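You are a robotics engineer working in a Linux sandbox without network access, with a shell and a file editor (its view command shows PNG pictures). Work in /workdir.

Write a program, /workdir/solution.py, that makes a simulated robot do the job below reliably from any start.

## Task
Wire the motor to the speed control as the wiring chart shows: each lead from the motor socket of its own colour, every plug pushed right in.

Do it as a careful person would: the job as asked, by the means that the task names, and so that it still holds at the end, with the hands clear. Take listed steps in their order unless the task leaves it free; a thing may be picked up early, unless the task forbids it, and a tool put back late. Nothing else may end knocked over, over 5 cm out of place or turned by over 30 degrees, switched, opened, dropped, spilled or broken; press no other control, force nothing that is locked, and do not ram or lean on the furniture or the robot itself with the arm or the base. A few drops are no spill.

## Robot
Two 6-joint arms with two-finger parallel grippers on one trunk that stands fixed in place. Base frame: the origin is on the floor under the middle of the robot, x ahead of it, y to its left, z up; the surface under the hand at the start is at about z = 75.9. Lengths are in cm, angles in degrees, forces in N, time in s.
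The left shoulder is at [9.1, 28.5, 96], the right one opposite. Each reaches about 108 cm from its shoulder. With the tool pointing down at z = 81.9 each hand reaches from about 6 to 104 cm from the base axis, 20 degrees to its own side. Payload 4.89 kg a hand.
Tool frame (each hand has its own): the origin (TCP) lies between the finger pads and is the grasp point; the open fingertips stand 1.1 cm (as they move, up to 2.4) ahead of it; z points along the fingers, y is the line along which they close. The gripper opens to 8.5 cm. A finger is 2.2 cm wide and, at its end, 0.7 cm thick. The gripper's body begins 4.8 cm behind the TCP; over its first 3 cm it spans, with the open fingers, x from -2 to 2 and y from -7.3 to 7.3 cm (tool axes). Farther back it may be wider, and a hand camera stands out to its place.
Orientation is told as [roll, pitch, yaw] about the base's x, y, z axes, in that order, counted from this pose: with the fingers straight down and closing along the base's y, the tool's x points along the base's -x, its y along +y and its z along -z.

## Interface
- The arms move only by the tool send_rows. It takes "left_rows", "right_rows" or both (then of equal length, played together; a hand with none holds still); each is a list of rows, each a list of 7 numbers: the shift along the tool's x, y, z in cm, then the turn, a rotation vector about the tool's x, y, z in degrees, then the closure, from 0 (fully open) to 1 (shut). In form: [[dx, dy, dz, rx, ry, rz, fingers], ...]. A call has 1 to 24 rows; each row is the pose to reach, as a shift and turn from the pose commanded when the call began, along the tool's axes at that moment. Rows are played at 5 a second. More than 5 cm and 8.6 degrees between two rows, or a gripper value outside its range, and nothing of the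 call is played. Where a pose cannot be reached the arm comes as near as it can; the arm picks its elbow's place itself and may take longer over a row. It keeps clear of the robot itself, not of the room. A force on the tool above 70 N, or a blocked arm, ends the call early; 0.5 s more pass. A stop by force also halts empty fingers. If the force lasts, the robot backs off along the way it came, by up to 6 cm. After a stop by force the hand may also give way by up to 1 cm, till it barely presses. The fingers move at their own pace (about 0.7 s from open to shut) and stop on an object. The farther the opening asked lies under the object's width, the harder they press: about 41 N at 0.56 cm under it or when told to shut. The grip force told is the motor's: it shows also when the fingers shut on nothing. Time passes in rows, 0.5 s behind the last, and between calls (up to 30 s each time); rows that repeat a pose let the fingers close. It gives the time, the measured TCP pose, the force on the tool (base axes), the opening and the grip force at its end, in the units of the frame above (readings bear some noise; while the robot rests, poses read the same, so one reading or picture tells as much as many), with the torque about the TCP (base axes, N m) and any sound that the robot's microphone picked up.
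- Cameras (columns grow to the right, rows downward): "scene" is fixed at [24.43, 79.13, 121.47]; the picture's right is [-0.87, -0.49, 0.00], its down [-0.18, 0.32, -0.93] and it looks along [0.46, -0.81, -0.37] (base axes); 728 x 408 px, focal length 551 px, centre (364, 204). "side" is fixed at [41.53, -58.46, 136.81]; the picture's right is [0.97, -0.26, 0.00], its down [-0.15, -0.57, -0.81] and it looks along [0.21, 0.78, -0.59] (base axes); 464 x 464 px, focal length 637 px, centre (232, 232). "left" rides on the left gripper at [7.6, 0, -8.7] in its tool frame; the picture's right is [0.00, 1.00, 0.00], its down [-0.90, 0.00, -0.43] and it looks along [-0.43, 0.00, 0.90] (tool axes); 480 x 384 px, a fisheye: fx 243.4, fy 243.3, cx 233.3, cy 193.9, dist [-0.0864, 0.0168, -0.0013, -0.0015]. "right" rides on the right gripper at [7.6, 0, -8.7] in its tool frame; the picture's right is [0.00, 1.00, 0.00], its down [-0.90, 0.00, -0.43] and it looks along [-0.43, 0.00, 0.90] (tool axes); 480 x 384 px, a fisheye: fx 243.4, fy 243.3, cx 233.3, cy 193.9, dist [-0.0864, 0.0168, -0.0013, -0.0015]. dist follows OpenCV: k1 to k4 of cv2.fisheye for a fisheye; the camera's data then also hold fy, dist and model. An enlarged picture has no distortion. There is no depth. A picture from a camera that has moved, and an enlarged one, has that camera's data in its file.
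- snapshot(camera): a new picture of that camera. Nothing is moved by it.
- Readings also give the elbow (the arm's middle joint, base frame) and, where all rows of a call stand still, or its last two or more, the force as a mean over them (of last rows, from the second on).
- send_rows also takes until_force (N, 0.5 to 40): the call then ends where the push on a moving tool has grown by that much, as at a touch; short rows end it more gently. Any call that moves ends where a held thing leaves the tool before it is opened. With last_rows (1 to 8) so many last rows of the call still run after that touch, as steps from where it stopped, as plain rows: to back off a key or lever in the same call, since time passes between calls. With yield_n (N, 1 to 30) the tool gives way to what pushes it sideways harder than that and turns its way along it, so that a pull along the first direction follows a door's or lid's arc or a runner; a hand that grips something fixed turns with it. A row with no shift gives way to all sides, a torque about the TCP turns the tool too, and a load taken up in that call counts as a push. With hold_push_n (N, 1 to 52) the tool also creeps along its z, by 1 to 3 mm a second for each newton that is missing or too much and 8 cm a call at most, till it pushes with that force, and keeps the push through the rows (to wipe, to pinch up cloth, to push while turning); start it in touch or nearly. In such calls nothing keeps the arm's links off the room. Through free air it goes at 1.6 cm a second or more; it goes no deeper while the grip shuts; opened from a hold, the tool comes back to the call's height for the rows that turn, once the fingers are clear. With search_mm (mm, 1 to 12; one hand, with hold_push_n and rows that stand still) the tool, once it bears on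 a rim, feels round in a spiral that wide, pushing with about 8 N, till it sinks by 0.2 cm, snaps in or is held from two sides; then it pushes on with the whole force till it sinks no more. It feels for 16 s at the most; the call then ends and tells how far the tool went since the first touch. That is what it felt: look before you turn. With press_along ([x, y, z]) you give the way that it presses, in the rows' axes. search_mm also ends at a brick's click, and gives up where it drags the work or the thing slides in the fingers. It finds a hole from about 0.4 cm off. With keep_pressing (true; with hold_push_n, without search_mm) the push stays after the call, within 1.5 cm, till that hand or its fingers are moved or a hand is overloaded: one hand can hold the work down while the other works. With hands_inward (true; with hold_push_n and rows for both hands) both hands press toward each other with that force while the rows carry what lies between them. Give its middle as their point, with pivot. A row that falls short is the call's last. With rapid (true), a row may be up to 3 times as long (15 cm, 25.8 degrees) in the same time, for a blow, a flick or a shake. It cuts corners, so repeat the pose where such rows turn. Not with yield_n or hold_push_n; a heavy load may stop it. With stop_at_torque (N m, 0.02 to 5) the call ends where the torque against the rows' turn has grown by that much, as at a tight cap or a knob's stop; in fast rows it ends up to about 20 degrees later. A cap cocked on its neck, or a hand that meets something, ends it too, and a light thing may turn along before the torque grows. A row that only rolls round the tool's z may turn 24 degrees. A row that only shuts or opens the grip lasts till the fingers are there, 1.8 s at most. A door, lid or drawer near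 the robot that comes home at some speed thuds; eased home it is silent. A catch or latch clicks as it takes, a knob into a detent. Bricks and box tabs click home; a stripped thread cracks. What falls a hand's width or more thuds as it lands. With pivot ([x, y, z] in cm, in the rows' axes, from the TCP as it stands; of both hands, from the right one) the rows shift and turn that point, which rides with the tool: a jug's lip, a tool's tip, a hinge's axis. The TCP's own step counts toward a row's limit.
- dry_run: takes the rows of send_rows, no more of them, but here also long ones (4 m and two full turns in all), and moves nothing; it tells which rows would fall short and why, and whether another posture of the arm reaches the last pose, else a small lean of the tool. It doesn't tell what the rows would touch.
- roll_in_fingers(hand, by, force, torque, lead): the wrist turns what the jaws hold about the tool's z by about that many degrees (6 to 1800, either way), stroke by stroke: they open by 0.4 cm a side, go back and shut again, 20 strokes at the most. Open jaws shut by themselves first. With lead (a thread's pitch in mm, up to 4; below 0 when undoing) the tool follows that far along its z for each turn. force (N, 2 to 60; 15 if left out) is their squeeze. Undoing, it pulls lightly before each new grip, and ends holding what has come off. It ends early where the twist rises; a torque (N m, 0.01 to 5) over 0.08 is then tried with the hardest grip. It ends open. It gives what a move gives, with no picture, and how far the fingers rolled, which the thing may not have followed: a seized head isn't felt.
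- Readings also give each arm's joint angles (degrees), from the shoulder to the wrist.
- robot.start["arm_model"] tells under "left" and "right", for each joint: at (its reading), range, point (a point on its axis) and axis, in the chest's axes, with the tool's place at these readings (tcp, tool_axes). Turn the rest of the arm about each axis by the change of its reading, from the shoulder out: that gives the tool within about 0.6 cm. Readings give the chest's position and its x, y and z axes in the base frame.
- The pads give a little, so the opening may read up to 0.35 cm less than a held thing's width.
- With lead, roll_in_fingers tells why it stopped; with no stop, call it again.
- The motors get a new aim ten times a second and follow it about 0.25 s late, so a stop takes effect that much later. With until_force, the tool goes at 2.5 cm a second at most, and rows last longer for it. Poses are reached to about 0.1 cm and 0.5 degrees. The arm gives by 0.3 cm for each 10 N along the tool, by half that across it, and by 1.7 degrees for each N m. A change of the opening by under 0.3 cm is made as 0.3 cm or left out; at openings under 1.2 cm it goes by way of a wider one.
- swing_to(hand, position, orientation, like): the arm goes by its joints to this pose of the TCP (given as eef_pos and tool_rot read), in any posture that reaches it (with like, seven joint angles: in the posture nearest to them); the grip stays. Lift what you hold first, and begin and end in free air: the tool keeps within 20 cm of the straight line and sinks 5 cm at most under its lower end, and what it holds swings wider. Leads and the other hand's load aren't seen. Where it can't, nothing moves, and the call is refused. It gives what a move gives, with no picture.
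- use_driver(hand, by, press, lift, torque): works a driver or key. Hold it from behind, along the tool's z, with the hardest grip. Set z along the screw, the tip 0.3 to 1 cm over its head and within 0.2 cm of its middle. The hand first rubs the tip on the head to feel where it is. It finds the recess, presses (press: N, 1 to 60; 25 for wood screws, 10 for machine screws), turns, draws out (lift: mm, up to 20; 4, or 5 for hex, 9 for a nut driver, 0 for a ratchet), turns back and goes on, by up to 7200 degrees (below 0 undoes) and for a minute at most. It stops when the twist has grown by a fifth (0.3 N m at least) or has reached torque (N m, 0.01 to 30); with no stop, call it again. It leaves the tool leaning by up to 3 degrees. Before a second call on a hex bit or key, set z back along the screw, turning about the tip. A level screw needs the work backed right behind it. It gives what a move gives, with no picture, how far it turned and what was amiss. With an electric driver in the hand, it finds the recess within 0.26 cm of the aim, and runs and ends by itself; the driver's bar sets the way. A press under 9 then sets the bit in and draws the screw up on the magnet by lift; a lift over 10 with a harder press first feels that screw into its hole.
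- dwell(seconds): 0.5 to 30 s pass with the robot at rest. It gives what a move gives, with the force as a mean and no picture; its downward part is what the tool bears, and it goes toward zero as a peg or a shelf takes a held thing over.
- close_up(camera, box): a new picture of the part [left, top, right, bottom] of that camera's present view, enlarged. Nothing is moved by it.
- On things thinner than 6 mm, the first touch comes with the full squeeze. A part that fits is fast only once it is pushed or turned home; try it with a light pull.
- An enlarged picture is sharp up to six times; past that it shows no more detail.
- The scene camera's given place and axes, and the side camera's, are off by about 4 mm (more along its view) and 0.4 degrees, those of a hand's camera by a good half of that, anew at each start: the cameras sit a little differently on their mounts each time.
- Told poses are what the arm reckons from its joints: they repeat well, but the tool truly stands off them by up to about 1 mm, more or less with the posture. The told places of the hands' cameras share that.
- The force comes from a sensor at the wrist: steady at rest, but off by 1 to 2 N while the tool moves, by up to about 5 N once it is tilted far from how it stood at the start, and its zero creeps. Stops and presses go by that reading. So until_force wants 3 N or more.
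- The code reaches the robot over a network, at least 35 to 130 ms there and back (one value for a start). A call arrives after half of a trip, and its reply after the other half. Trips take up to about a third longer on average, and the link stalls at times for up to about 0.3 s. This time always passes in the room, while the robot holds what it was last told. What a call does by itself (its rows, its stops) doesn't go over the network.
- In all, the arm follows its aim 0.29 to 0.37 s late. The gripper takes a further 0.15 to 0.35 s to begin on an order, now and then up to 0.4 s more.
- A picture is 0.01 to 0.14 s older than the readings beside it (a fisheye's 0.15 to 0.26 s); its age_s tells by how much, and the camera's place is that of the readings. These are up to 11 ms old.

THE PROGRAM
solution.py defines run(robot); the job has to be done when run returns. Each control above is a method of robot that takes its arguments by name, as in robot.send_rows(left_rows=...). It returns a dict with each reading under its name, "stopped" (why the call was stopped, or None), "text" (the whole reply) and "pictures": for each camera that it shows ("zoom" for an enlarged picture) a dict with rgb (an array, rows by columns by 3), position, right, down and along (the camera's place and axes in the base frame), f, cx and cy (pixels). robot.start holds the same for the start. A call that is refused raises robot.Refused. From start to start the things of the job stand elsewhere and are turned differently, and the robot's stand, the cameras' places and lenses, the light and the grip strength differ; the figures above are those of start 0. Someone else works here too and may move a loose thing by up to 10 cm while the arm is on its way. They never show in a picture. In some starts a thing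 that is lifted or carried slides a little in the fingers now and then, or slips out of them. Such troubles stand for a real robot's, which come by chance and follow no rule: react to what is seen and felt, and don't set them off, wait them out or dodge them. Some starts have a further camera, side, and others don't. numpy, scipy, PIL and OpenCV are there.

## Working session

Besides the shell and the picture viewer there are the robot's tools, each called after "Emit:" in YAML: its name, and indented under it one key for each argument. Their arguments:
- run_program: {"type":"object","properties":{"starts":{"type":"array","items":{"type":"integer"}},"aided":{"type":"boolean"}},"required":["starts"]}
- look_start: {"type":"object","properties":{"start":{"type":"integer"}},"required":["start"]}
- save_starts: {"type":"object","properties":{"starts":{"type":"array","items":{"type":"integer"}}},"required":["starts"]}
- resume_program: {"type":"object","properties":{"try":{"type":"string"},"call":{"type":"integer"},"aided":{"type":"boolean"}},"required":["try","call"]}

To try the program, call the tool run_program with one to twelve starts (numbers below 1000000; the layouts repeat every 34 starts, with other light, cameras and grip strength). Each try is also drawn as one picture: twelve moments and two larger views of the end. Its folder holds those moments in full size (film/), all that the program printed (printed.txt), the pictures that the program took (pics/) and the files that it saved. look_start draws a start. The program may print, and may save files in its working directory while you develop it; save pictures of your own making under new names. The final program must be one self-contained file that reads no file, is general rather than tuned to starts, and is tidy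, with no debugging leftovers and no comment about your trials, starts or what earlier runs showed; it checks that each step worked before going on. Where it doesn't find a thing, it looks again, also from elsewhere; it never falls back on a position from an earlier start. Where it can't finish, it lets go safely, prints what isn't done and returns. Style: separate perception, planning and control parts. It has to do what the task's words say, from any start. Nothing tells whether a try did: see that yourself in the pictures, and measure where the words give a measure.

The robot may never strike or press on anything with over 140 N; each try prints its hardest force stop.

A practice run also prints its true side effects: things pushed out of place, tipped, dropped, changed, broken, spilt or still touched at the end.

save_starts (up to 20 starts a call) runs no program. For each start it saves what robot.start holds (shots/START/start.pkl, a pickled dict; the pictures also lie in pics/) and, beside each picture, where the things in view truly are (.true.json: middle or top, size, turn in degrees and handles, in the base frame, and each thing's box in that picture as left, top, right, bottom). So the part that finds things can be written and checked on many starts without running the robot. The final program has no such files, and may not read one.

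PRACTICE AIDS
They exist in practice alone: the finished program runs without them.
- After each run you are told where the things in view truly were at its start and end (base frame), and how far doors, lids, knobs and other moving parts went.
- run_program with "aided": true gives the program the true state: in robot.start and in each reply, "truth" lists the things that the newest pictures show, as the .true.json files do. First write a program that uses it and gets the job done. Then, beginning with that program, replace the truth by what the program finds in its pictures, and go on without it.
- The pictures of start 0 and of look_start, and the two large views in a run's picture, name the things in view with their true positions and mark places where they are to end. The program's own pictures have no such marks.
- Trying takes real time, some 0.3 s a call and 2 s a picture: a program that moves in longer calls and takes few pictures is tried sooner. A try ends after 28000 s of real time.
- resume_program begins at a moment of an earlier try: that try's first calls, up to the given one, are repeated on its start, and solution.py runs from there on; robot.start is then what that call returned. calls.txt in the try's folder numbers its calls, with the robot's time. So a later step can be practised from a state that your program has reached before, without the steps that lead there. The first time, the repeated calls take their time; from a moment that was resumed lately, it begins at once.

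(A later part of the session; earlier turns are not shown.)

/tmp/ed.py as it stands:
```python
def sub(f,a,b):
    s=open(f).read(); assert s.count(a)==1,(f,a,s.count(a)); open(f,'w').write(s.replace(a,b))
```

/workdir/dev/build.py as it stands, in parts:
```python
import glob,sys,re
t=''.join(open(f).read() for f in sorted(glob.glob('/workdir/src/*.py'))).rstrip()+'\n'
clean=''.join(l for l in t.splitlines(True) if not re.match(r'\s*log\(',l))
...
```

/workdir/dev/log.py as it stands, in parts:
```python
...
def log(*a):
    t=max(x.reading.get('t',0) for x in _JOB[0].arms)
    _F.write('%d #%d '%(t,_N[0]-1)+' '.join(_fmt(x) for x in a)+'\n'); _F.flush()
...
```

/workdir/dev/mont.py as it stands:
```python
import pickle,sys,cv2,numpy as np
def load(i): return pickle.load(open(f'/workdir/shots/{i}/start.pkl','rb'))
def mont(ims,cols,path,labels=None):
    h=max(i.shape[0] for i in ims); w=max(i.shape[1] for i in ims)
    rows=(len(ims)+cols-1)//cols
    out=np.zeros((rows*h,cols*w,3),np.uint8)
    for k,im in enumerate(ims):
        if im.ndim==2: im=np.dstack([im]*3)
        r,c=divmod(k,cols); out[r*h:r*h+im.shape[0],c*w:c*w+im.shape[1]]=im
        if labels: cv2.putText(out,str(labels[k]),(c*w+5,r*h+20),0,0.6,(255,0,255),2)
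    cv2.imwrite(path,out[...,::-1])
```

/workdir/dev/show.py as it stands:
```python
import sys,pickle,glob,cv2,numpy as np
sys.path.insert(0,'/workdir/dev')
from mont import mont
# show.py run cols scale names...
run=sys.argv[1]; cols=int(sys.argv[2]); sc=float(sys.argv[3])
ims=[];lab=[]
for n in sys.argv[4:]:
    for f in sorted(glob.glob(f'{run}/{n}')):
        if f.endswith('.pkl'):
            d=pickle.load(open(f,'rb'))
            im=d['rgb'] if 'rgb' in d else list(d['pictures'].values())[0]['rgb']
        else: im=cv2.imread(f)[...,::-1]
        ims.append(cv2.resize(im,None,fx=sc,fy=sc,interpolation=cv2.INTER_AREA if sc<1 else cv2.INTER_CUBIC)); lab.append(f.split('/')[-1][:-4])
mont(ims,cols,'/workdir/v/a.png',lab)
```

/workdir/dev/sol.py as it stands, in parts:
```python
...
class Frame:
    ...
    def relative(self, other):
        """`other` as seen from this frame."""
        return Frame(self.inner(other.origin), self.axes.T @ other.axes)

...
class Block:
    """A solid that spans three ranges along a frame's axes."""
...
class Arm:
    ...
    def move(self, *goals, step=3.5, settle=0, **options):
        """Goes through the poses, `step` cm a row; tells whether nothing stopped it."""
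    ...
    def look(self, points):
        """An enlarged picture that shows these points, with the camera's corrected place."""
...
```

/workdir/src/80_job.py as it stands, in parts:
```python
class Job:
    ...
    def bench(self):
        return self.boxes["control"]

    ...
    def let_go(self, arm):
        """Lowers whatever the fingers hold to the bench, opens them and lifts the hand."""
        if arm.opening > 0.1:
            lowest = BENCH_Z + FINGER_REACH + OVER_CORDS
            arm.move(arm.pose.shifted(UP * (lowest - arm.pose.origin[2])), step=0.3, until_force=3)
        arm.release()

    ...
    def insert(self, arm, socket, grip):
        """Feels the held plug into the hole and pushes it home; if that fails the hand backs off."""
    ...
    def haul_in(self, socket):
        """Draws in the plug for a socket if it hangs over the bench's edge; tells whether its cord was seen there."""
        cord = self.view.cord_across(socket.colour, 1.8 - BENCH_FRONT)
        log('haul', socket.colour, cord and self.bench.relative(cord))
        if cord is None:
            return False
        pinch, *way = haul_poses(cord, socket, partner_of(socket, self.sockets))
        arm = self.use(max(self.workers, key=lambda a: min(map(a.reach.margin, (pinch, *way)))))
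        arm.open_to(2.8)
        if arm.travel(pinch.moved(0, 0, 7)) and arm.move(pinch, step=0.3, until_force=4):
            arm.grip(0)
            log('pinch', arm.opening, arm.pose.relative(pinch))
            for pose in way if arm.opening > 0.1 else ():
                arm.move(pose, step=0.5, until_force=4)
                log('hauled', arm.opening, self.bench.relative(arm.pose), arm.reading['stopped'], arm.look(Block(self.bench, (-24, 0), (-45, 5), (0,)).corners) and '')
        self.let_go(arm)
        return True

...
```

Emit:
resume_program:
  try: "015_start12"
  call: 271
  aided: true

```text
start 12: the program ran to its end; ended at 660 s after 57 calls; force stops 0; side effects: none; picture: runs/019_start12/film.png
truly, at the start (base frame, cm): yellow patch lead middle [63.1, -3.3, 76.2]; yellow plug middle [63.3, 17.2, 76.5], turned 57.0 degrees; yellow plug middle [63.4, -23.8, 76.5], turned -83.0 degrees; white patch lead middle [70.1, 12.8, 76.3]; white plug middle [75.7, 32.1, 76.5], turned 47.0 degrees; white plug middle [64.1, -6.3, 76.5], turned -99.0 degrees; black patch lead middle [66.5, 3.2, 76.2]; black plug middle [67.0, 23.7, 76.5], turned 78.0 degrees; black plug middle [67.5, -17.2, 76.5], turned -87.0 degrees; blue patch lead middle [70.8, 8.5, 76.3]; blue plug middle [70.9, 29.0, 76.5], turned 99.0 degrees; blue plug middle [70.5, -12.0, 76.5], turned -123.0 degrees; red patch lead middle [74.0, 0.1, 76.2]; red plug middle [75.7, 20.5, 76.5], turned 90.0 degrees; red plug middle [72.4, -20.4, 76.5], turned -101.0 degrees
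truly, at the end (base frame, cm): yellow patch lead middle [67.8, -2.2, 78.0]; yellow plug middle [76.2, 10.9, 79.9], turned 97.0 degrees; yellow plug middle [76.2, -15.7, 79.9], turned -65.0 degrees; white patch lead middle [69.4, 7.1, 78.8]; white plug middle [76.2, 21.7, 79.9], turned -92.0 degrees; white plug middle [76.2, -4.9, 79.9], turned -173.0 degrees; black patch lead middle [66.8, -1.6, 77.5]; black plug middle [76.2, 7.3, 79.9], turned -69.0 degrees; black plug middle [76.2, -12.1, 79.9], turned -109.0 degrees; blue patch lead middle [69.0, 5.0, 78.8]; blue plug middle [76.2, 18.1, 79.9], turned 103.0 degrees; blue plug middle [76.2, -1.3, 79.9], turned -93.0 degrees; red patch lead middle [69.5, 5.1, 78.5]; red plug middle [76.2, 14.5, 79.9], turned -115.0 degrees; red plug middle [76.2, -8.5, 79.9], turned 95.0 degrees
truly, parts that move: meter switch turns from 0 (shut) to 90 (open) degrees: 0 at the start, 0 to 0 on the way, 0 at the end
```

```bash
cd /workdir; cut -c1-170 runs/019_start12/log.txt | grep -v "carry True" | head -90; rm -f v/a.png; python3 dev/show.py runs/019_start12 5 0.64 '00*haul_in.pkl' '011*.pkl' '*closely.pkl' '*seats.pkl'
```

```text
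535 #2 plugs  []
542 #4 plugs  []
549 #6 plugs  []
549 #6 haul red <[-17.70 -9.68 0.24]|[0.00 0.00 -11.25]>
564 #6 pinch 0.24 <[-0.06 0.05 0.05]|[-0.20 0.10 0.07]>
567 #7 hauled 0.24 <[-16.70 -9.84 9.62]|[-0.20 0.20 -11.31]> None 
580 #8 hauled 0.24 <[-6.78 -30.25 20.28]|[-0.40 -0.10 -10.81]> stopped in row 9 (right hand): the force on the tool changed by as much as was asked; the commanded pose no
589 #9 hauled 0.24 <[-12.01 -15.88 7.17]|[0.00 0.00 89.89]> None 
600 #12 plugs  [red -11.1 -29.5 -61 0.89]
600 #12 NEXT  [red -11.1 -29.5 -61 0.89] control 0
609 #13 close  [red -11.3 -29.5 -64 0.88]
609 #13 outline [red -11.2 -29.5 -63 0.88] 1.57
609 #13 grasp left [2.40 0.01 0 <[0.25 -0.00 -2.22]|[0.00 0.00 0.00]>]
616 #13 down [-0.02 -0.03 0.01] False
617 #13 grip 1.32 35.00
635 #14 held [-0.07 -0.08 -0.01 0.10] 1.11
641 #15 hole -0.01 1.29
645 #15 probe 0 0.04 [0.48 -0.03 0.04] False
645 #15   ! heard: snap
648 #15 push 1.39 True
652 #16 seats control [[-0.01 1.18] [-0.06 1.10] [-0.18 1.13] [0.00 1.08] [-0.06 1.04]]
655 #17 seats motor [[-0.04 0.99] [-0.09 1.23] [-0.08 1.11] [0.05 1.14] [0.09 1.06]]
```

View /workdir/v/a.png

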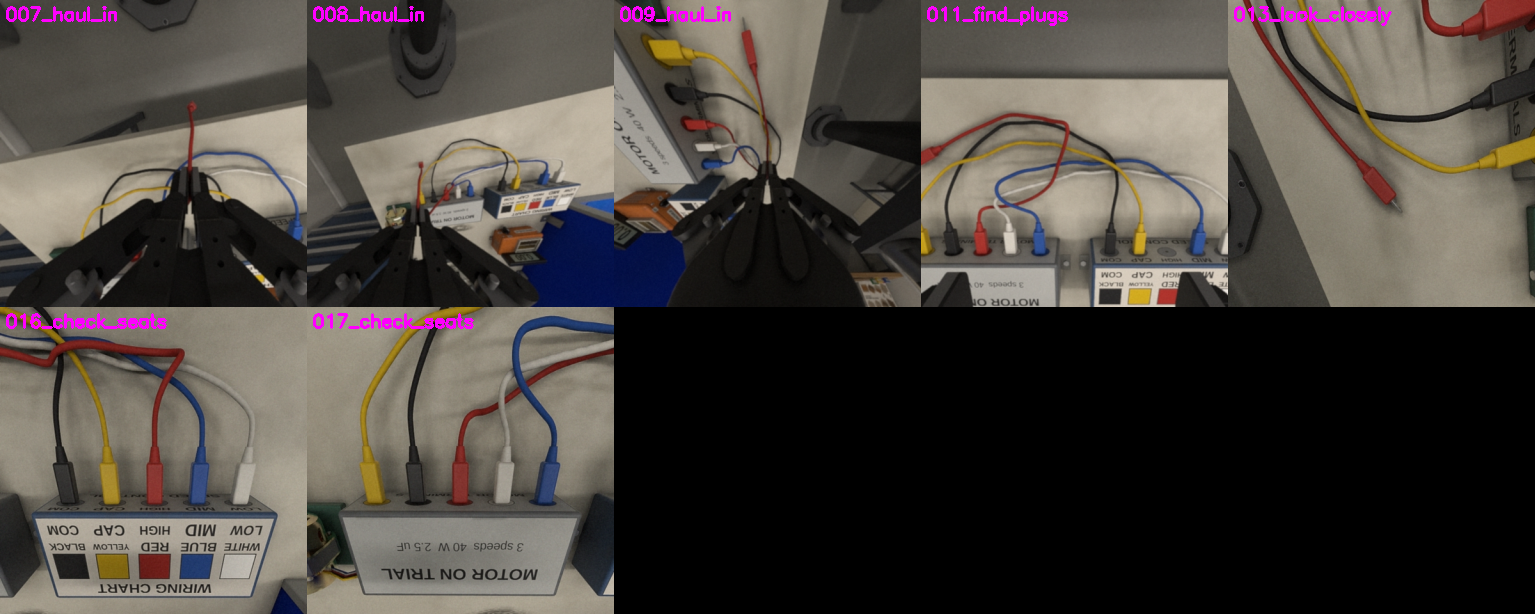

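```bash
cd /workdir
cat > /tmp/p7.py <<'E'
import sys,re; sys.path.insert(0,'/tmp')
from ed import sub
P='/workdir/src/'
sub(P+'80_job.py','''            for pose in way if arm.opening > 0.1 else ():
                arm.move(pose, step=0.5, until_force=4)
                log('hauled', arm.opening, self.bench.relative(arm.pose), arm.reading['stopped'], arm.look(Block(self.bench, (-24, 0), (-45, 5), (0,)).corners) and '')
''','''            for pose in way:
                if arm.opening > 0.1:
                    arm.move(pose, step=0.5, until_force=4)
                    log('hauled', arm.opening, self.bench.relative(arm.pose), arm.reading['stopped'])
''')
sub(P+'80_job.py','''        if arm.opening > 0.1:
            lowest''','''        if arm.closure == 1 and arm.opening > 0.1:
            lowest''')
E
python3 /tmp/p7.py; cp /tmp/ed.py dev/ed.py; python3 dev/build.py dev/log.py; cat dev/odd.py dev/lg.sh
```

```text
"""prints only the tries that were not plain sailing"""
import sys,re,glob
for d in sys.argv[1:]:
    T=open(d+'/log.txt').read().split('NEXT')
    print('==',d,len(T)-1,'tries', open(d+'/printed.txt').read()[:300] if glob.glob(d+'/printed.txt') else '')
    short=[]
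    for i,b in enumerate(T[1:]):
        tag=T[i].rsplit('\n',1)[-1]
        L=[re.sub(r'^\d+ #\d+ *','',l) for l in b.split('\n')[:-1]]
        L=[l for l in L if not l.startswith(('plugs','close','seats'))]
        keys=[l.split()[0] for l in L[1:]]
        plain=keys[:10]==['grasp','down','grip','carry','held','carry','hole','probe','!','push'] and 'False' in L[2]
        if keys.count('push')==1 and keys.count('probe')<=2 and keys.count('hole')==1 and 'rock' not in keys and 'spot' not in keys and 'True' in L[-1] and 'push' in L[-1]:
            plain=True; m=re.search(r'\[\S+ (\S+) (\S+)',L[1]); short.append(('p2' if keys.count('probe')==2 else '.')+('h' if keys.count('held')>1 else '')+('e' if float(m.group(2)) else ''))
        if keys==['grasp','down','grip','spot','carry'] and 'True' in L[-1]: short.append('S'); continue
        if not plain:
            s=' | '.join(l[:130] for l in L if not re.match(r'second|carry True [13]\.\d+ None|! heard: snap$',l))
            s=re.sub(r'-?0\.00\b','0',s); s=re.sub(r'(\d\.\d)0\b',r'\1',s).replace(' False','')
            s=re.sub(r'; the commanded[^|]*','',s).replace('the force on the tool changed by as much as was asked','FORCE'); s=re.sub(r'stopped in row (\d+) \(\w+ hand\):',r'@\1',s)
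            print(tag,s); short.append('X')
    print('  ',*short)
for d in "$@"; do echo "== $d"; grep -v "plugs \|close \|survey\| fit \| control \[\| motor \[" $d/log.txt | cut -c1-170 | awk '/NEXT/{printf "\n"} {printf "%s | ", $0}' | sed 's/[0-9]* #[0-9]* \(grasp\|down\|grip\|carry\|hole\|probe\|push\|held\|spot\|  !\)/\1/g; s/carry True [13].[0-9]* None | //g; s/  ! heard: snap | //g; s/-\?0\.00\b/0/g; s/ False//g; s/\([0-9]\.[0-9]\)0\b/\1/g'; echo; done
```

Emit:
run_program:
  starts: [46,57,53,38,34,42,43,39,52,55]
  aided: true

```text
start 46: the program ran to its end; ended at 542 s after 262 calls; force stops 0; side effects: none; picture: runs/020_start46/film.png
truly, at the start (base frame, cm): yellow patch lead middle [63.1, -3.3, 76.2]; yellow plug middle [63.3, 17.2, 76.5], turned 57.0 degrees; yellow plug middle [63.4, -23.8, 76.5], turned -83.0 degrees; white patch lead middle [70.1, 12.8, 76.3]; white plug middle [75.7, 32.1, 76.5], turned 47.0 degrees; white plug middle [64.1, -6.3, 76.5], turned -99.0 degrees; black patch lead middle [66.5, 3.2, 76.2]; black plug middle [67.0, 23.7, 76.5], turned 78.0 degrees; black plug middle [67.5, -17.2, 76.5], turned -87.0 degrees; blue patch lead middle [70.8, 8.5, 76.3]; blue plug middle [70.9, 29.0, 76.5], turned 99.0 degrees; blue plug middle [70.5, -12.0, 76.5], turned -123.0 degrees; red patch lead middle [74.0, 0.1, 76.2]; red plug middle [75.7, 20.5, 76.5], turned 90.0 degrees; red plug middle [72.4, -20.4, 76.5], turned -101.0 degrees
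truly, at the end (base frame, cm): yellow patch lead middle [67.6, -2.3, 78.7]; yellow plug middle [76.2, 10.9, 79.9], turned 21.0 degrees; yellow plug middle [76.2, -15.7, 79.9], turned 51.0 degrees; white patch lead middle [67.8, 8.6, 78.4]; white plug middle [76.2, 21.7, 79.9], turned -168.0 degrees; white plug middle [76.2, -4.9, 79.9], turned 100.0 degrees; black patch lead middle [66.2, -2.3, 77.9]; black plug middle [76.2, 7.3, 79.9], turned 45.0 degrees; black plug middle [76.2, -12.1, 79.9], turned -137.0 degrees; blue patch lead middle [66.3, 7.7, 77.7]; blue plug middle [76.2, 18.1, 79.9], turned -144.0 degrees; blue plug middle [76.2, -1.3, 79.9], turned -126.0 degrees; red patch lead middle [66.9, 2.9, 77.7]; red plug middle [76.2, 14.5, 79.9], turned 92.0 degrees; red plug middle [76.2, -8.5, 79.9], turned 96.0 degrees
truly, parts that move: meter switch turns from 0 (shut) to 90 (open) degrees: 0 at the start, 0 to 0 on the way, 0 at the end; red mains switch turns from 0 (shut) to 90 (open) degrees: 0 at the start, 0 to 0 on the way, 0 at the end

start 57: the program ran to its end; ended at 781 s after 382 calls; force stops 0; side effects: none; picture: runs/020_start57/film.png
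truly, at the start (base frame, cm): yellow patch lead middle [67.2, -1.1, 76.2]; yellow plug middle [67.7, 19.4, 76.5], turned 67.0 degrees; yellow plug middle [66.6, -21.6, 76.5], turned -87.0 degrees; white patch lead middle [71.4, 8.3, 76.2]; white plug middle [72.4, 28.8, 76.5], turned 72.0 degrees; white plug middle [70.3, -12.2, 76.5], turned -97.0 degrees; black patch lead middle [75.8, -4.9, 76.2]; black plug middle [74.6, 15.6, 76.5], turned 82.0 degrees; black plug middle [76.8, -25.4, 76.5], turned -85.0 degrees; blue patch lead middle [77.7, 9.0, 76.3]; blue plug middle [77.3, 29.2, 76.5], turned 91.0 degrees; blue plug middle [81.5, -11.0, 76.5], turned -48.0 degrees; red patch lead middle [79.8, 3.7, 76.2]; red plug middle [80.9, 23.9, 76.5], turned 76.0 degrees; red plug middle [77.7, -16.6, 76.5], turned -112.0 degrees
truly, at the end (base frame, cm): yellow patch lead middle [72.7, -2.4, 78.6]; yellow plug middle [81.2, 10.9, 79.9], turned -17.0 degrees; yellow plug middle [81.2, -15.7, 79.9], turned -119.0 degrees; white patch lead middle [72.5, 8.3, 79.1]; white plug middle [81.1, 21.7, 79.9], turned 105.0 degrees; white plug middle [81.2, -4.9, 79.9], turned -94.0 degrees; black patch lead middle [71.9, -0.6, 78.1]; black plug middle [81.2, 7.3, 79.9], turned 69.0 degrees; black plug middle [81.2, -12.1, 79.9], turned -127.0 degrees; blue patch lead middle [72.2, 5.9, 77.9]; blue plug middle [81.1, 18.1, 79.9], turned 91.0 degrees; blue plug middle [81.2, -1.3, 79.9], turned 127.0 degrees; red patch lead middle [72.3, 2.5, 77.4]; red plug middle [81.2, 14.5, 79.9], turned 180.0 degrees; red plug middle [81.2, -8.5, 79.9], turned -65.0 degrees
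truly, parts that move: meter switch turns from 0 (shut) to 90 (open) degrees: 0 at the start, 0 to 0 on the way, 0 at the end; red mains switch turns from 0 (shut) to 90 (open) degrees: 0 at the start, 0 to 0 on the way, 0 at the end

start 53: the program ran to its end; ended at 500 s after 245 calls; force stops 0; side effects: none; picture: runs/020_start53/film.png
truly, at the start (base frame, cm): yellow patch lead middle [48.5, 30.9, 76.2]; yellow plug middle [33.4, 44.8, 76.5], turned 116.0 degrees; yellow plug middle [63.5, 17.0, 76.5], turned -38.0 degrees; white patch lead middle [47.1, 37.9, 76.2]; white plug middle [32.6, 52.3, 76.5], turned 119.0 degrees; white plug middle [61.6, 23.3, 76.5], turned -49.0 degrees; black patch lead middle [51.7, 38.6, 76.2]; black plug middle [37.1, 53.1, 76.5], turned 125.0 degrees; black plug middle [66.1, 24.1, 76.5], turned -43.0 degrees; blue patch lead middle [50.6, 43.8, 76.2]; blue plug middle [36.1, 58.3, 76.5], turned 160.0 degrees; blue plug middle [65.1, 29.3, 76.5], turned -57.0 degrees; red patch lead middle [55.9, 44.1, 76.2]; red plug middle [42.0, 59.1, 76.5], turned 139.0 degrees; red plug middle [70.0, 29.1, 76.5], turned -53.0 degrees; meter switch middle [62.0, 67.6, 78.2], turned to 0.0 degrees (shut 0.0, open 90.0)
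truly, at the end (base frame, cm): yellow patch lead middle [52.9, 35.6, 78.7]; yellow plug middle [49.7, 51.0, 79.9], turned -43.0 degrees; yellow plug middle [68.5, 32.2, 79.9], turned -37.0 degrees; white patch lead middle [45.8, 43.0, 78.6]; white plug middle [42.1, 58.6, 79.9], turned 8.0 degrees; white plug middle [60.9, 39.8, 79.9], turned -42.0 degrees; black patch lead middle [51.5, 35.5, 78.0]; black plug middle [52.2, 48.4, 79.9], turned -114.0 degrees; black plug middle [66.0, 34.7, 79.9], turned -45.0 degrees; blue patch lead middle [44.9, 41.8, 77.7]; blue plug middle [44.6, 56.1, 79.9], turned -149.0 degrees; blue plug middle [58.3, 42.4, 79.9], turned 180.0 degrees; red patch lead middle [48.8, 38.7, 77.8]; red plug middle [47.2, 53.5, 79.9], turned -179.0 degrees; red plug middle [63.4, 37.3, 79.9], turned 137.0 degrees
truly, parts that move: meter switch turns from 0 (shut) to 90 (open) degrees: 0 at the start, 0 to 0 on the way, 0 at the end; red mains switch turns from 0 (shut) to 90 (open) degrees: 0 at the start, 0 to 0 on the way, 0 at the end

start 38: the program ran to its end; ended at 514 s after 247 calls; force stops 1, the hardest at 70 N; side effects: none; picture: runs/020_start38/film.png
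truly, at the start (base frame, cm): yellow patch lead middle [37.2, -50.0, 76.3]; yellow plug middle [48.6, -33.2, 76.5], turned 51.0 degrees; yellow plug middle [25.6, -66.7, 76.5], turned -61.0 degrees; white patch lead middle [49.6, -39.2, 76.2]; white plug middle [64.4, -25.0, 76.5], turned -61.0 degrees; white plug middle [34.1, -52.5, 76.6], turned -145.0 degrees; black patch lead middle [41.4, -42.6, 76.2]; black plug middle [57.1, -29.6, 76.5], turned 27.0 degrees; black plug middle [26.1, -56.1, 76.5], turned -146.0 degrees; blue patch lead middle [50.3, -43.8, 76.2]; blue plug middle [64.6, -29.1, 76.5], turned 73.0 degrees; blue plug middle [36.0, -58.5, 76.5], turned -149.0 degrees; red patch lead middle [49.1, -51.6, 76.2]; red plug middle [63.8, -37.2, 76.5], turned 10.0 degrees; red plug middle [34.5, -65.9, 76.5], turned -170.0 degrees; hand brush middle [29.0, -120.9, 99.9], turned -131.0 degrees
truly, at the end (base frame, cm): yellow patch lead middle [42.9, -45.8, 78.3]; yellow plug middle [58.0, -42.6, 79.9], turned -13.0 degrees; yellow plug middle [39.3, -61.4, 79.9], turned -61.0 degrees; white patch lead middle [50.1, -38.8, 77.9]; white plug middle [65.7, -35.0, 79.9], turned 146.0 degrees; white plug middle [46.9, -53.8, 79.9], turned 126.0 degrees; black patch lead middle [44.5, -44.5, 78.2]; black plug middle [55.5, -45.2, 79.9], turned 55.0 degrees; black plug middle [41.8, -58.9, 79.9], turned -137.0 degrees; blue patch lead middle [48.8, -40.7, 77.6]; blue plug middle [63.2, -37.5, 79.9], turned 45.0 degrees; blue plug middle [49.4, -51.2, 79.9], turned 22.0 degrees; red patch lead middle [46.9, -41.2, 77.8]; red plug middle [60.6, -40.1, 79.9], turned 54.0 degrees; red plug middle [44.3, -56.3, 79.9], turned 177.0 degrees
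truly, parts that move: meter switch turns from 0 (shut) to 90 (open) degrees: 0 at the start, 0 to 0 on the way, 0 at the end; red mains switch turns from 0 (shut) to 90 (open) degrees: 0 at the start, 0 to 0 on the way, 0 at the end

start 34: the program ran to its end; ended at 483 s after 226 calls; force stops 0; side effects: none; picture: runs/020_start34/film.png
truly, at the start (base frame, cm): yellow patch lead middle [61.5, 8.6, 76.2]; yellow plug middle [62.1, 29.1, 76.5], turned 67.0 degrees; yellow plug middle [60.8, -11.9, 76.5], turned -87.0 degrees; white patch lead middle [66.6, 13.9, 76.2]; white plug middle [68.1, 34.3, 76.5], turned 70.0 degrees; white plug middle [65.0, -6.6, 76.5], turned -98.0 degrees; black patch lead middle [68.3, 6.1, 76.2]; black plug middle [68.9, 26.6, 76.5], turned 77.0 degrees; black plug middle [67.5, -14.4, 76.5], turned -89.0 degrees; blue patch lead middle [72.0, 18.3, 76.2]; blue plug middle [73.7, 38.8, 76.5], turned 130.0 degrees; blue plug middle [69.8, -2.0, 76.5], turned -123.0 degrees; red patch lead middle [73.0, 5.2, 76.2]; red plug middle [74.8, 25.6, 76.5], turned 102.0 degrees; red plug middle [72.0, -15.3, 76.5], turned -102.0 degrees; meter switch middle [96.6, 19.0, 78.2], turned to 0.0 degrees (shut 0.0, open 90.0)
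truly, at the end (base frame, cm): yellow patch lead middle [67.6, 2.9, 78.7]; yellow plug middle [76.2, 15.9, 79.9], turned -32.0 degrees; yellow plug middle [76.2, -10.7, 79.9], turned -19.0 degrees; white patch lead middle [67.6, 13.4, 78.3]; white plug middle [76.2, 26.7, 79.9], turned 120.0 degrees; white plug middle [76.2, 0.1, 79.9], turned -23.0 degrees; black patch lead middle [66.4, 3.2, 77.8]; black plug middle [76.2, 12.3, 79.9], turned 65.0 degrees; black plug middle [76.2, -7.1, 79.9], turned -90.0 degrees; blue patch lead middle [66.8, 12.6, 78.1]; blue plug middle [76.2, 23.1, 79.9], turned -152.0 degrees; blue plug middle [76.2, 3.7, 79.9], turned 167.0 degrees; red patch lead middle [66.9, 7.8, 77.7]; red plug middle [76.2, 19.5, 79.9], turned -92.0 degrees; red plug middle [76.2, -3.5, 79.9], turned 89.0 degrees
truly, parts that move: meter switch turns from 0 (shut) to 90 (open) degrees: 0 at the start, 0 to 0 on the way, 0 at the end; red mains switch turns from 0 (shut) to 90 (open) degrees: 0 at the start, 0 to 0 on the way, 0 at the end

start 42: the program ran to its end; ended at 526 s after 252 calls; force stops 0; side effects: none; picture: runs/020_start42/film.png
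truly, at the start (base frame, cm): yellow patch lead middle [67.4, -14.0, 76.2]; yellow plug middle [66.5, 6.5, 76.5], turned 71.0 degrees; yellow plug middle [68.3, -34.5, 76.5], turned -83.0 degrees; white patch lead middle [71.9, 2.8, 76.2]; white plug middle [73.1, 23.3, 76.5], turned 72.0 degrees; white plug middle [70.9, -17.6, 76.5], turned -102.0 degrees; black patch lead middle [72.7, -6.7, 76.3]; black plug middle [66.4, 12.1, 76.5], turned 119.0 degrees; black plug middle [71.7, -26.7, 76.5], turned -73.0 degrees; blue patch lead middle [79.8, 3.6, 76.2]; blue plug middle [82.9, 23.9, 76.5], turned 132.0 degrees; blue plug middle [76.8, -16.7, 76.5], turned -128.0 degrees; red patch lead middle [80.1, -8.7, 76.3]; red plug middle [79.8, 11.8, 76.6], turned 88.0 degrees; red plug middle [80.9, -29.2, 76.5], turned -86.0 degrees
truly, at the end (base frame, cm): yellow patch lead middle [72.6, -12.1, 78.9]; yellow plug middle [81.2, 0.9, 79.9], turned 79.0 degrees; yellow plug middle [81.2, -25.7, 79.9], turned 13.0 degrees; white patch lead middle [73.0, -1.2, 78.1]; white plug middle [81.2, 11.7, 79.9], turned 129.0 degrees; white plug middle [81.2, -14.9, 79.9], turned -116.0 degrees; black patch lead middle [72.7, -10.3, 77.7]; black plug middle [81.2, -2.7, 79.9], turned 32.0 degrees; black plug middle [81.2, -22.1, 79.9], turned -90.0 degrees; blue patch lead middle [72.3, -3.5, 78.1]; blue plug middle [81.2, 8.1, 79.9], turned -151.0 degrees; blue plug middle [81.2, -11.3, 79.9], turned 138.0 degrees; red patch lead middle [72.0, -7.9, 77.7]; red plug middle [81.2, 4.5, 79.9], turned -92.0 degrees; red plug middle [81.2, -18.5, 79.9], turned 120.0 degrees
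truly, parts that move: meter switch turns from 0 (shut) to 90 (open) degrees: 0 at the start, 0 to 0 on the way, 0 at the end; red mains switch turns from 0 (shut) to 90 (open) degrees: 0 at the start, 0 to 0 on the way, 0 at the end

start 43: the program ran to its end; ended at 505 s after 244 calls; force stops 0; side effects: none; picture: runs/020_start43/film.png
truly, at the start (base frame, cm): yellow patch lead middle [42.7, 37.5, 76.2]; yellow plug middle [28.8, 52.5, 76.5], turned 110.0 degrees; yellow plug middle [56.7, 22.5, 76.5], turned -8.0 degrees; white patch lead middle [37.1, 41.7, 76.2]; white plug middle [22.7, 56.3, 76.5], turned 119.0 degrees; white plug middle [51.4, 27.0, 76.5], turned -90.0 degrees; black patch lead middle [53.9, 36.9, 76.2]; black plug middle [39.0, 51.0, 76.5], turned 126.0 degrees; black plug middle [68.8, 22.7, 76.5], turned -41.0 degrees; blue patch lead middle [49.1, 48.8, 76.3]; blue plug middle [36.2, 64.6, 76.5], turned -156.0 degrees; blue plug middle [61.6, 32.7, 76.6], turned -49.0 degrees; red patch lead middle [53.5, 42.8, 76.3]; red plug middle [39.4, 57.6, 76.5], turned -162.0 degrees; red plug middle [67.9, 28.2, 76.5], turned -119.0 degrees; plain yoke clamp middle [31.0, 105.9, 76.3], turned 67.0 degrees
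truly, at the end (base frame, cm): yellow patch lead middle [52.9, 35.8, 78.6]; yellow plug middle [49.7, 51.0, 79.9], turned -74.0 degrees; yellow plug middle [68.5, 32.2, 79.9], turned -6.0 degrees; white patch lead middle [45.3, 43.2, 78.8]; white plug middle [42.1, 58.6, 79.9], turned 138.0 degrees; white plug middle [60.9, 39.8, 79.9], turned -97.0 degrees; black patch lead middle [52.1, 34.7, 77.9]; black plug middle [52.2, 48.4, 79.9], turned 130.0 degrees; black plug middle [66.0, 34.7, 79.9], turned -87.0 degrees; blue patch lead middle [44.9, 41.9, 77.6]; blue plug middle [44.6, 56.1, 79.9], turned -142.0 degrees; blue plug middle [58.3, 42.4, 79.9], turned 156.0 degrees; red patch lead middle [48.7, 38.7, 77.8]; red plug middle [47.2, 53.5, 79.9], turned -59.0 degrees; red plug middle [63.4, 37.3, 79.9], turned -136.0 degrees
truly, parts that move: meter switch turns from 0 (shut) to 90 (open) degrees: 0 at the start, 0 to 0 on the way, 0 at the end; red mains switch turns from 0 (shut) to 90 (open) degrees: 0 at the start, 0 to 0 on the way, 0 at the end

start 39: the program ran to its end; ended at 687 s after 342 calls; force stops 0; side effects: none; picture: runs/020_start39/film.png
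truly, at the start (base frame, cm): yellow patch lead middle [62.6, -9.3, 76.2]; yellow plug middle [60.7, 11.1, 76.5], turned 57.0 degrees; yellow plug middle [65.2, -29.6, 76.5], turned -95.0 degrees; white patch lead middle [63.5, 1.5, 76.2]; white plug middle [61.7, 22.0, 76.5], turned 67.0 degrees; white plug middle [65.1, -18.9, 76.5], turned -89.0 degrees; black patch lead middle [68.6, -0.1, 76.2]; black plug middle [68.2, 20.4, 76.5], turned 80.0 degrees; black plug middle [68.8, -20.6, 76.5], turned -87.0 degrees; blue patch lead middle [76.6, 8.1, 76.2]; blue plug middle [76.3, 28.7, 76.5], turned 142.0 degrees; blue plug middle [76.8, -12.4, 76.5], turned -133.0 degrees; red patch lead middle [74.8, -0.8, 76.2]; red plug middle [75.6, 19.6, 76.5], turned 91.0 degrees; red plug middle [75.6, -21.2, 76.5], turned -99.0 degrees
truly, at the end (base frame, cm): yellow patch lead middle [67.7, -7.1, 78.7]; yellow plug middle [76.2, 5.9, 79.9], turned -79.0 degrees; yellow plug middle [76.2, -20.7, 79.9], turned 18.0 degrees; white patch lead middle [67.6, 3.4, 78.3]; white plug middle [76.2, 16.7, 79.9], turned 133.0 degrees; white plug middle [76.2, -9.9, 79.9], turned -27.0 degrees; black patch lead middle [66.3, -7.6, 77.7]; black plug middle [76.2, 2.3, 79.9], turned -7.0 degrees; black plug middle [76.2, -17.1, 79.9], turned -176.0 degrees; blue patch lead middle [66.8, 2.8, 78.0]; blue plug middle [76.2, 13.1, 79.9], turned -119.0 degrees; blue plug middle [76.2, -6.3, 79.9], turned 147.0 degrees; red patch lead middle [66.9, -2.3, 77.7]; red plug middle [76.2, 9.5, 79.9], turned -143.0 degrees; red plug middle [76.2, -13.5, 79.9], turned 54.0 degrees
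truly, parts that move: meter switch turns from 0 (shut) to 90 (open) degrees: 0 at the start, 0 to 0 on the way, 0 at the end; red mains switch turns from 0 (shut) to 90 (open) degrees: 0 at the start, 0 to 0 on the way, 0 at the end

start 52: the program ran to its end; ended at 467 s after 231 calls; force stops 0; side effects: none; picture: runs/020_start52/film.png
truly, at the start (base frame, cm): yellow patch lead middle [63.3, -10.1, 76.2]; yellow plug middle [63.6, 10.4, 76.5], turned 68.0 degrees; yellow plug middle [62.9, -30.6, 76.5], turned -86.0 degrees; white patch lead middle [66.8, 4.5, 76.2]; white plug middle [67.0, 25.0, 76.5], turned 74.0 degrees; white plug middle [66.5, -16.0, 76.5], turned -95.0 degrees; black patch lead middle [61.2, -1.5, 76.2]; black plug middle [61.3, 19.0, 76.5], turned 79.0 degrees; black plug middle [60.9, -22.0, 76.5], turned -88.0 degrees; blue patch lead middle [75.9, 10.4, 76.2]; blue plug middle [79.1, 30.7, 76.5], turned 117.0 degrees; blue plug middle [74.1, -10.0, 76.5], turned -118.0 degrees; red patch lead middle [71.5, -7.9, 76.2]; red plug middle [73.6, 12.5, 76.5], turned 90.0 degrees; red plug middle [69.6, -28.3, 76.5], turned -101.0 degrees
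truly, at the end (base frame, cm): yellow patch lead middle [67.6, -7.4, 78.6]; yellow plug middle [76.2, 5.9, 79.9], turned 50.0 degrees; yellow plug middle [76.2, -20.7, 79.9], turned 109.0 degrees; white patch lead middle [67.9, 3.5, 78.1]; white plug middle [76.2, 16.7, 79.9], turned -105.0 degrees; white plug middle [76.2, -9.9, 79.9], turned -74.0 degrees; black patch lead middle [66.1, -7.5, 78.4]; black plug middle [76.2, 2.3, 79.9], turned 176.0 degrees; black plug middle [76.2, -17.1, 79.9], turned 7.0 degrees; blue patch lead middle [66.3, 3.5, 77.9]; blue plug middle [76.2, 13.1, 79.9], turned 162.0 degrees; blue plug middle [76.2, -6.3, 79.9], turned 96.0 degrees; red patch lead middle [67.0, -2.5, 77.7]; red plug middle [76.2, 9.5, 79.9], turned -94.0 degrees; red plug middle [76.2, -13.5, 79.9], turned 20.0 degrees
truly, parts that move: meter switch turns from 0 (shut) to 90 (open) degrees: 0 at the start, 0 to 0 on the way, 0 at the end; red mains switch turns from 0 (shut) to 90 (open) degrees: 0 at the start, 0 to 0 on the way, 0 at the end

start 55: the program ran to its end; ended at 453 s after 229 calls; force stops 0; side effects: none; picture: runs/020_start55/film.png
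truly, at the start (base frame, cm): yellow patch lead middle [62.2, -17.2, 76.2]; yellow plug middle [64.8, 3.1, 76.5], turned 54.0 degrees; yellow plug middle [61.1, -37.6, 76.5], turned -66.0 degrees; white patch lead middle [61.4, -6.8, 76.2]; white plug middle [63.0, 13.6, 76.5], turned 56.0 degrees; white plug middle [60.1, -27.2, 76.5], turned -107.0 degrees; black patch lead middle [68.6, -14.4, 76.2]; black plug middle [68.3, 6.1, 76.5], turned 80.0 degrees; black plug middle [68.8, -34.9, 76.5], turned -87.0 degrees; blue patch lead middle [74.6, -5.0, 76.2]; blue plug middle [77.4, 15.3, 76.5], turned 127.0 degrees; blue plug middle [71.3, -25.2, 76.5], turned -96.0 degrees; red patch lead middle [75.0, -17.8, 76.3]; red plug middle [72.7, 2.4, 76.6], turned 104.0 degrees; red plug middle [75.5, -38.3, 76.5], turned -108.0 degrees; meter switch middle [96.6, -1.0, 78.2], turned to 0.0 degrees (shut 0.0, open 90.0)
truly, at the end (base frame, cm): yellow patch lead middle [67.7, -17.3, 78.5]; yellow plug middle [76.2, -4.1, 79.9], turned 127.0 degrees; yellow plug middle [76.2, -30.7, 79.9], turned -161.0 degrees; white patch lead middle [67.7, -6.7, 78.7]; white plug middle [76.2, 6.7, 79.9], turned -89.0 degrees; white plug middle [76.2, -19.9, 79.9], turned -140.0 degrees; black patch lead middle [66.3, -17.4, 77.8]; black plug middle [76.2, -7.7, 79.9], turned 87.0 degrees; black plug middle [76.2, -27.1, 79.9], turned -162.0 degrees; blue patch lead middle [66.3, -7.0, 77.7]; blue plug middle [76.2, 3.1, 79.9], turned -139.0 degrees; blue plug middle [76.2, -16.3, 79.9], turned 116.0 degrees; red patch lead middle [66.9, -12.4, 77.7]; red plug middle [76.2, -0.5, 79.9], turned -92.0 degrees; red plug middle [76.2, -23.5, 79.9], turned 91.0 degrees
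truly, parts that move: meter switch turns from 0 (shut) to 90 (open) degrees: 0 at the start, 0 to 0 on the way, 0 at the end; red mains switch turns from 0 (shut) to 90 (open) degrees: 0 at the start, 0 to 0 on the way, 0 at the end
```

```bash
cd /workdir; cp -r src /tmp/src_v3; python3 dev/odd.py runs/020* | cut -c1-700
```

```text
== runs/020_start34 10 tries 
   .e .he .he .e .e .e .e .e .e .he
== runs/020_start38 12 tries 
28 #9    [red -1.2 3.9 92 0.91] control 0 | outline [red -1.0 4.1 91 0.89] 1.82 | grasp right [3.8 7.3 0 <[0.3 0 -2.52]|[7.0 0 90]>] | down [-0.04 0.02 -0.04] | grip 3.0 42.3 | spot <[-7.5 4.06 0.65]|[0 0 90]>
56 #13    [red -1.5 -36.2 -88 0.89] motor 0 | outline [red -1.5 -36.0 -88 1.08] 1.82 | grasp right [3.8 9.7 0 <[1.05 0 -2.52]|[-14.0 0 -90]>] | down [0.02 -0.04 -0.1] True | grip 3.0 42.8 | spot <[-7.5 -20.99 0.65]|[0 0 -88.25]> | ! STOP in grip/release at 70 N (the readings are from after the stop)
173 #29    [blu -5.5 -30.2 -99 1.04] motor 0 | outline [blu -5.6 -30.2 -98 1.13] 1.9 | grasp right [2.4 0 0 <[0.25 0 -2.22]|[0 0 0]>] | down [0.01 -0.08 -0.01] | grip 1.29 42.6 | held [-0.08 -0.09 -0.01 -0.46] 1.05 | hole 0 1.19 | probe 0 0.04 [0.11 -0.02 0.03] True | probe 0 0.18 [0.4 -0.03 0.13] | push 0.83 | rock 1.34 True [-6.2 4.5 3.2]
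423 #65    [yel -14.8 -3.6 118 1.06] control 0 | outline [yel -14.8 -3.7 114 1.02] 1.7 | grasp right [2.4 0.1 0 <[0.25 0 -2.22]|[0 0 0]>] | down [0.02 0 0.04] | grip 1.29 42.9 | held [0.17 -0.04 0 10.69] 1.13 | held [0.14 -0.03 0.01 10.78] 1.1 | held [0.14 -0.02 0.01 10.99] 1.03 | hole -0.03 1.19 | probe 0 0.04 [0.53 -0.04 -0.13] | push 1.32 | rock 1.61 True [-3.8 6.1 -1.0]
   X X .e .e X .e .e .e .e .e X .e
== runs/020_start39 17 tries 
29 #9    [blu -0.9 -21.7 -91 0.88] motor 0 | outline [blu -0.7 -21.8 -89 0.94] 1.84 | grasp right [3.8 7.73 0 <[0.55 0 -2.52]|[-7.0 0 -90]>] | down [0 -0.07 -0.06] | grip 2.99 38.4 | spot <[-6.0 -21.75 0.65]|[0 0 -89.78]> | carry True 2.99 None
153 #27    [red -1.8 -30.7 -79 1.07] motor 0 | outline [red -1.9 -30.6 -78 1.03] 1.87 | grasp right [3.8 7.12 0 <[0 0 -2.52]|[-7.0 0 -90]>] | down [0.01 0 -0.08] | grip 2.99 39.2 | spot <[-6.5 -35.1 0.65]|[0 0 -78.71]> | carry True 2.99 None
195 #35    [red -2.4 5.0 80 0.76] control 0 | outline [red -2.3 5.0 80 0.71] 1.53 | grasp left None | room blue | ! heard: pop | spot <[-6.5 3.6 0.65]|[0 0 0]>
230 #40    [red -2.3 5.0 79 1.04] control 1 | outline [red -2.3 5.0 79 1.03] 1.9 | grasp left [3.8 7.12 0 <[0 0 -2.52]|[7.0 0 90]>] | down [0.01 0 -0.03] | grip 2.99 39.8 | spot <[-6.0 8.04 0.65]|[0 0 79.11]> | carry True 2.99 None
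260 #44    [red -6.2 8.0 90 0.95] control 2 | outline [red -6.3 8.1 87 0.96] 1.78 | grasp left [2.4 0.82 0 <[0.25 0 -2.22]|[0 6.0 0]>] | down [-0.03 0.05 -0.06] | grip 1.27 39.5 | held [0.13 0.03 0.02 10.22] 1.11 | held [0.12 0.02 0.01 9.26] 1.04 | held [0.17 0.03 0.01 9.92] 1.16 | hole 0 1.19 | probe 0 0.04 [0.56 0 -0.15] | push 1.15 | rock 1.58 True [-10.3 -1.1 -2.4]
348 #60    [red -6.3 -32.6 -77 0.96] motor 1 | outline [red -6.6 -32.4 -76 1.01] 1.8 | grasp right [2.4 0.06 0 <[0.25 0 -2.22]|[0 0 0]>] | down [-0.01 -0.04 -0.8] True
368 #64    [red -6.4 -32.6 -77 0.99] motor 2 | outline [red -6.6 -32.4 -76 1.03] 1.81 | grasp right [2.4 0.88 0 <[0.25 0 -2.22]|[0 6.0 0]>] | down [0 -0.04 -0.93] True
   X .he .e X X X X .he X X .e .e .e .e .e .e .e
== runs/020_start42 11 tries 
179 #31    [red -1.1 -31.7 -60 0.89] motor 0 | outline [red -1.4 -31.6 -61 0.86] 1.58 | grasp right [3.8 8.71 0 <[0.55 0 -2.52]|[-21.0 0 -90]>] | down [-0.05 0.01 0.01] | grip 3.04 28.8 | spot <[-6.5 -34.56 0.65]|[0 0 -61.39]>
207 #35    [red -6.0 -34.4 -70 1.09] motor 1 | outline [red -6.3 -34.3 -70 1.01] 1.71 | grasp right [2.4 0 0 <[0.25 0 -2.22]|[0 0 0]>] | down [0 0 0.01] | grip 1.28 31.0 | held [-0.08 -0.03 -0.03 -0.08] 1.13 | hole -0.03 1.19 | probe 0 0.04 [0.59 -0.07 -0.09] | push 0.94 | rock 1.37 True [-8.0 -2.6 0.1]
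   .he .e .he X X .e .e .he .e .e .e
== runs/020_start43 11 tries 
244 #43    [bla -8.5 4.5 70 0.79] control 0 | outline [bla -8.6 4.4 67 0.87] 1.87 | grasp left [2.4 0.15 0 <[0.25 0 -2.22]|[0 0 0]>] | down [-0.06 0.02 -0.05] | grip 1.33 22.7 | held [-0.04 0.06 0.05 -8.73] 1.16 | held [-0.01 0.04 0.06 -8.65] 1.15 | held [-0.06 0.04 0.05 -8.65] 1.16 | spot <[-10.5 5.88 0.65]|[0 0 67.82]>
   .e .e .e .e .e X .he .e .e .e .e
== runs/020_start46 11 tries 
58 #16    [red -1.8 6.2 83 0.73] control 0 | outline [red -1.8 5.8 85 1.09] 1.91 | grasp left [3.8 7.12 0 <[0 0 -2.52]|[7.0 0 90]>] | down [-0.01 0.03 -0.09] | grip 3.0 32.7 | spot <[-8.5 5.83 0.65]|[0 0 85.34]>
   X .e .e .e .e .he .e .e .e .e .e
== runs/020_start52 10 tries 
   .e .e .he .e .e .e .e p2he .he .e
== runs/020_start53 12 tries 
26 #9    [red -1.1 7.3 89 1.08] control 0 | outline [red -1.0 7.5 87 1.0] 2.0 | grasp left [3.8 7.3 0 <[0.3 0 -2.52]|[7.0 0 90]>] | down [0.05 0.04 -0.05] | grip 3.0 26.8 | spot <[-11.0 2.99 0.65]|[0 0 87.91]>
103 #21    [red -9.8 6.7 61 0.8] control 1 | outline [red -10.3 6.3 73 0.85] 1.92 | grasp left [3.8 8.28 0 <[0.8 0 -2.52]|[0 0 90]>] | down [-0.03 -0.01 -0.04] | grip 3.0 27.2 | spot <[-11.0 0.26 0.65]|[0 0 73.2]>
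   X .he X .he .e .e .e .e .e .e .e .e
== runs/020_start55 10 tries 
   .e .e p2he .he .e .e .e .e .e .e
== runs/020_start57 18 tries 
30 #9    [blu -0.9 -25.5 -81 0.74] motor 0 | outline [blu -0.9 -25.3 -82 1.0] 1.8 | grasp right [3.8 8.77 0 <[0.8 0 -2.52]|[-14.0 0 -90]>] | down [-0.01 0.04 -0.08] | grip 3.01 26.8 | spot <[-9.0 -25.32 0.65]|[0 0 -82.55]>
196 #31    [bla -6.9 3.4 70 0.81] control 0 | outline [bla -7.0 3.4 72 0.81] 1.71 | grasp left [2.4 2.46 -2.5 <[0.25 0 -2.22]|[7.0 0 0]>] | down [0.05 0 -0.43] | grip 1.36 25.1 | held [0.58 0.24 0.16 -12.66] 0.37 | held [-0.88 0.18 -0.02 2.8] 0.49 | held [1.4 0.21 0.11 -1.25] 0.67 | hole 0 0.56 | probe 0 0.04 [-0.73 -0.08 0] True | probe 0 0.18 [-0.72 -0.04 0.1] True | probe 0 -0.1 [-0.72 0 0.05] True | probe 0 0.32 [-0.72 0.01 0.07] True | probe 0.15 0.08 [-0.72 0.04 0.15] True | probe -0.15 0.08 [-0.71 0.05 0.14] True | probe 0 -0.25 [-0.66 -0.09 -0.16] True | held [-1.08 -0.02 -0.04 -1.26] 0.46 | held [-0.85 -0.01 -0.02 2.81] 0.59 | carry 1.28 @4 FORCE| spot <[-6.0 0.38 0.65]|[0 0 72.9]>
285 #41    [bla -5.3 2.2 38 0.99] control 1 | outline [bla -5.5 2.2 38 0.78] 1.51 | grasp left [2.4 0.07 0 <[0.25 0 -2.22]|[0 0 0]>] | down [-0.06 0.02 -1.92] True
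301 #45    [bla -5.4 2.1 38 1.02] control 2 | outline [bla -5.5 2.2 39 0.8] 1.47 | grasp left [2.4 0.92 0 <[0.25 0 -2.22]|[0 6.0 0]>] | down [-0.02 0.09 -0.33] True | grip 1.36 27.1 | spot <[-6.0 0.75 0.65]|[0 0 39.53]> | carry True 0.29 None
340 #53    [bla -6.3 2.0 29 0.86] control 3 | outline [bla -6.6 2.0 29 0.47] 1.17 | grasp left [2.4 8.72 -2.5 <[0.25 0 -2.22]|[-7.0 0 0]>] | down [-0.03 -0.02 0.09] | grip 1.79 26.4
376 #61    [bla -6.5 2.0 29 0.96] control 4 | outline [bla -7.5 1.6 -141 0.47] 1.05 | grasp left [3.8 8.51 0 <[0.55 0 -2.52]|[-7.0 0 -90]>] | down [-0.08 -0.08 -0.4] True | grip 0 20.5
412 #69    [red -1.6 9.2 100 1.0] control 0 | outline [red -1.6 9.2 97 0.92] 1.93 | grasp left [3.8 7.3 0 <[0.3 0 -2.52]|[7.0 0 90]>] | down [-0.02 -0.02 -0.08] | grip 3.01 26.5 | spot <[-8.0 9.21 0.65]|[0 0 90]>
695 #111    [bla -9.4 3.7 32 0.76] control 5 | outline [bla -9.6 3.5 33 0.81] 1.27 | grasp left [2.4 1.54 0 <[-0.1 0 -2.22]|[7.0 0 0]>] | down [-0.06 0.02 0.04] | grip 1.31 26.6 | carry 1.31 @11 FORCE| spot <[-8.0 3.54 0.65]|[0 0 33.3]> | carry 1.31 @5 FORCE
   X .e .e .e X X X X X X .e .he .e .e .e .e X .e
```

```bash
cd /workdir; sed -i "s/l.startswith(('plugs','close','seats'))/l.startswith(('plugs','close','seats','outline'))/" dev/odd.py; rm -f v/a.png; ls runs/020_start57 | sed -n 31,66p | tr '\n' ' '; python3 dev/show.py runs/020_start57 5 0.66 '030*.pkl' '03[236]*.pkl' '04[02]*.pkl' '046*.pkl' '054*.pkl' '062*.pkl' '110*.pkl' '11[2-9]*closely.pkl' '12*closely.pkl' '12*seats.pkl'; grep NEXT runs/020_start57/log.txt | cut -c1-80
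```

```text
030_find_plugs.pkl 031_find_plugs.pkl 032_look_closely.pkl 033_check_grip.pkl 034_check_grip.pkl 035_check_grip.pkl 036_look_at_hole.pkl 037_check_grip.pkl 038_check_grip.pkl 039_find_plugs.pkl 040_find_plugs.pkl 041_find_plugs.pkl 042_look_closely.pkl 043_find_plugs.pkl 044_find_plugs.pkl 045_find_plugs.pkl 046_look_closely.pkl 047_find_plugs.pkl 048_find_plugs.pkl 049_find_plugs.pkl 050_find_plugs.pkl 051_find_plugs.pkl 052_find_plugs.pkl 053_find_plugs.pkl 054_look_closely.pkl 055_find_plugs.pkl 056_find_plugs.pkl 057_find_plugs.pkl 058_find_plugs.pkl 059_find_plugs.pkl 060_find_plugs.pkl 061_find_plugs.pkl 062_look_closely.pkl 063_find_plugs.pkl 064_find_plugs.pkl 065_find_plugs.pkl 30 #9 NEXT  [blu -0.9 -25.5 -81 0.74] motor 0
58 #13 NEXT  [blu -5.4 15.1 82 0.95] control 0
105 #19 NEXT  [blu -8.6 -27.8 -72 0.97] motor 1
150 #25 NEXT  [bla -5.4 -39.9 -87 0.92] motor 0
196 #31 NEXT  [bla -6.9 3.4 70 0.81] control 0
285 #41 NEXT  [bla -5.3 2.2 38 0.99] control 1
301 #45 NEXT  [bla -5.4 2.1 38 1.02] control 2
340 #53 NEXT  [bla -6.3 2.0 29 0.86] control 3
376 #61 NEXT  [bla -6.5 2.0 29 0.96] control 4
412 #69 NEXT  [red -1.6 9.2 100 1.00] control 0
440 #73 NEXT  [red -4.7 -31.2 -91 0.90] motor 0
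484 #79 NEXT  [red -6.2 9.0 88 1.02] control 1
532 #87 NEXT  [whi -9.9 14.4 88 0.73] control 0
571 #93 NEXT  [whi -12.4 -24.9 -76 0.75] motor 0
610 #99 NEXT  [yel -15.7 -36.2 -90 1.11] motor 0
653 #105 NEXT  [yel -15.1 1.9 78 1.03] control 0
695 #111 NEXT  [bla -9.4 3.7 32 0.76] control 5
729 #115 NEXT  [bla -13.4 2.1 31 0.85] control 6
```

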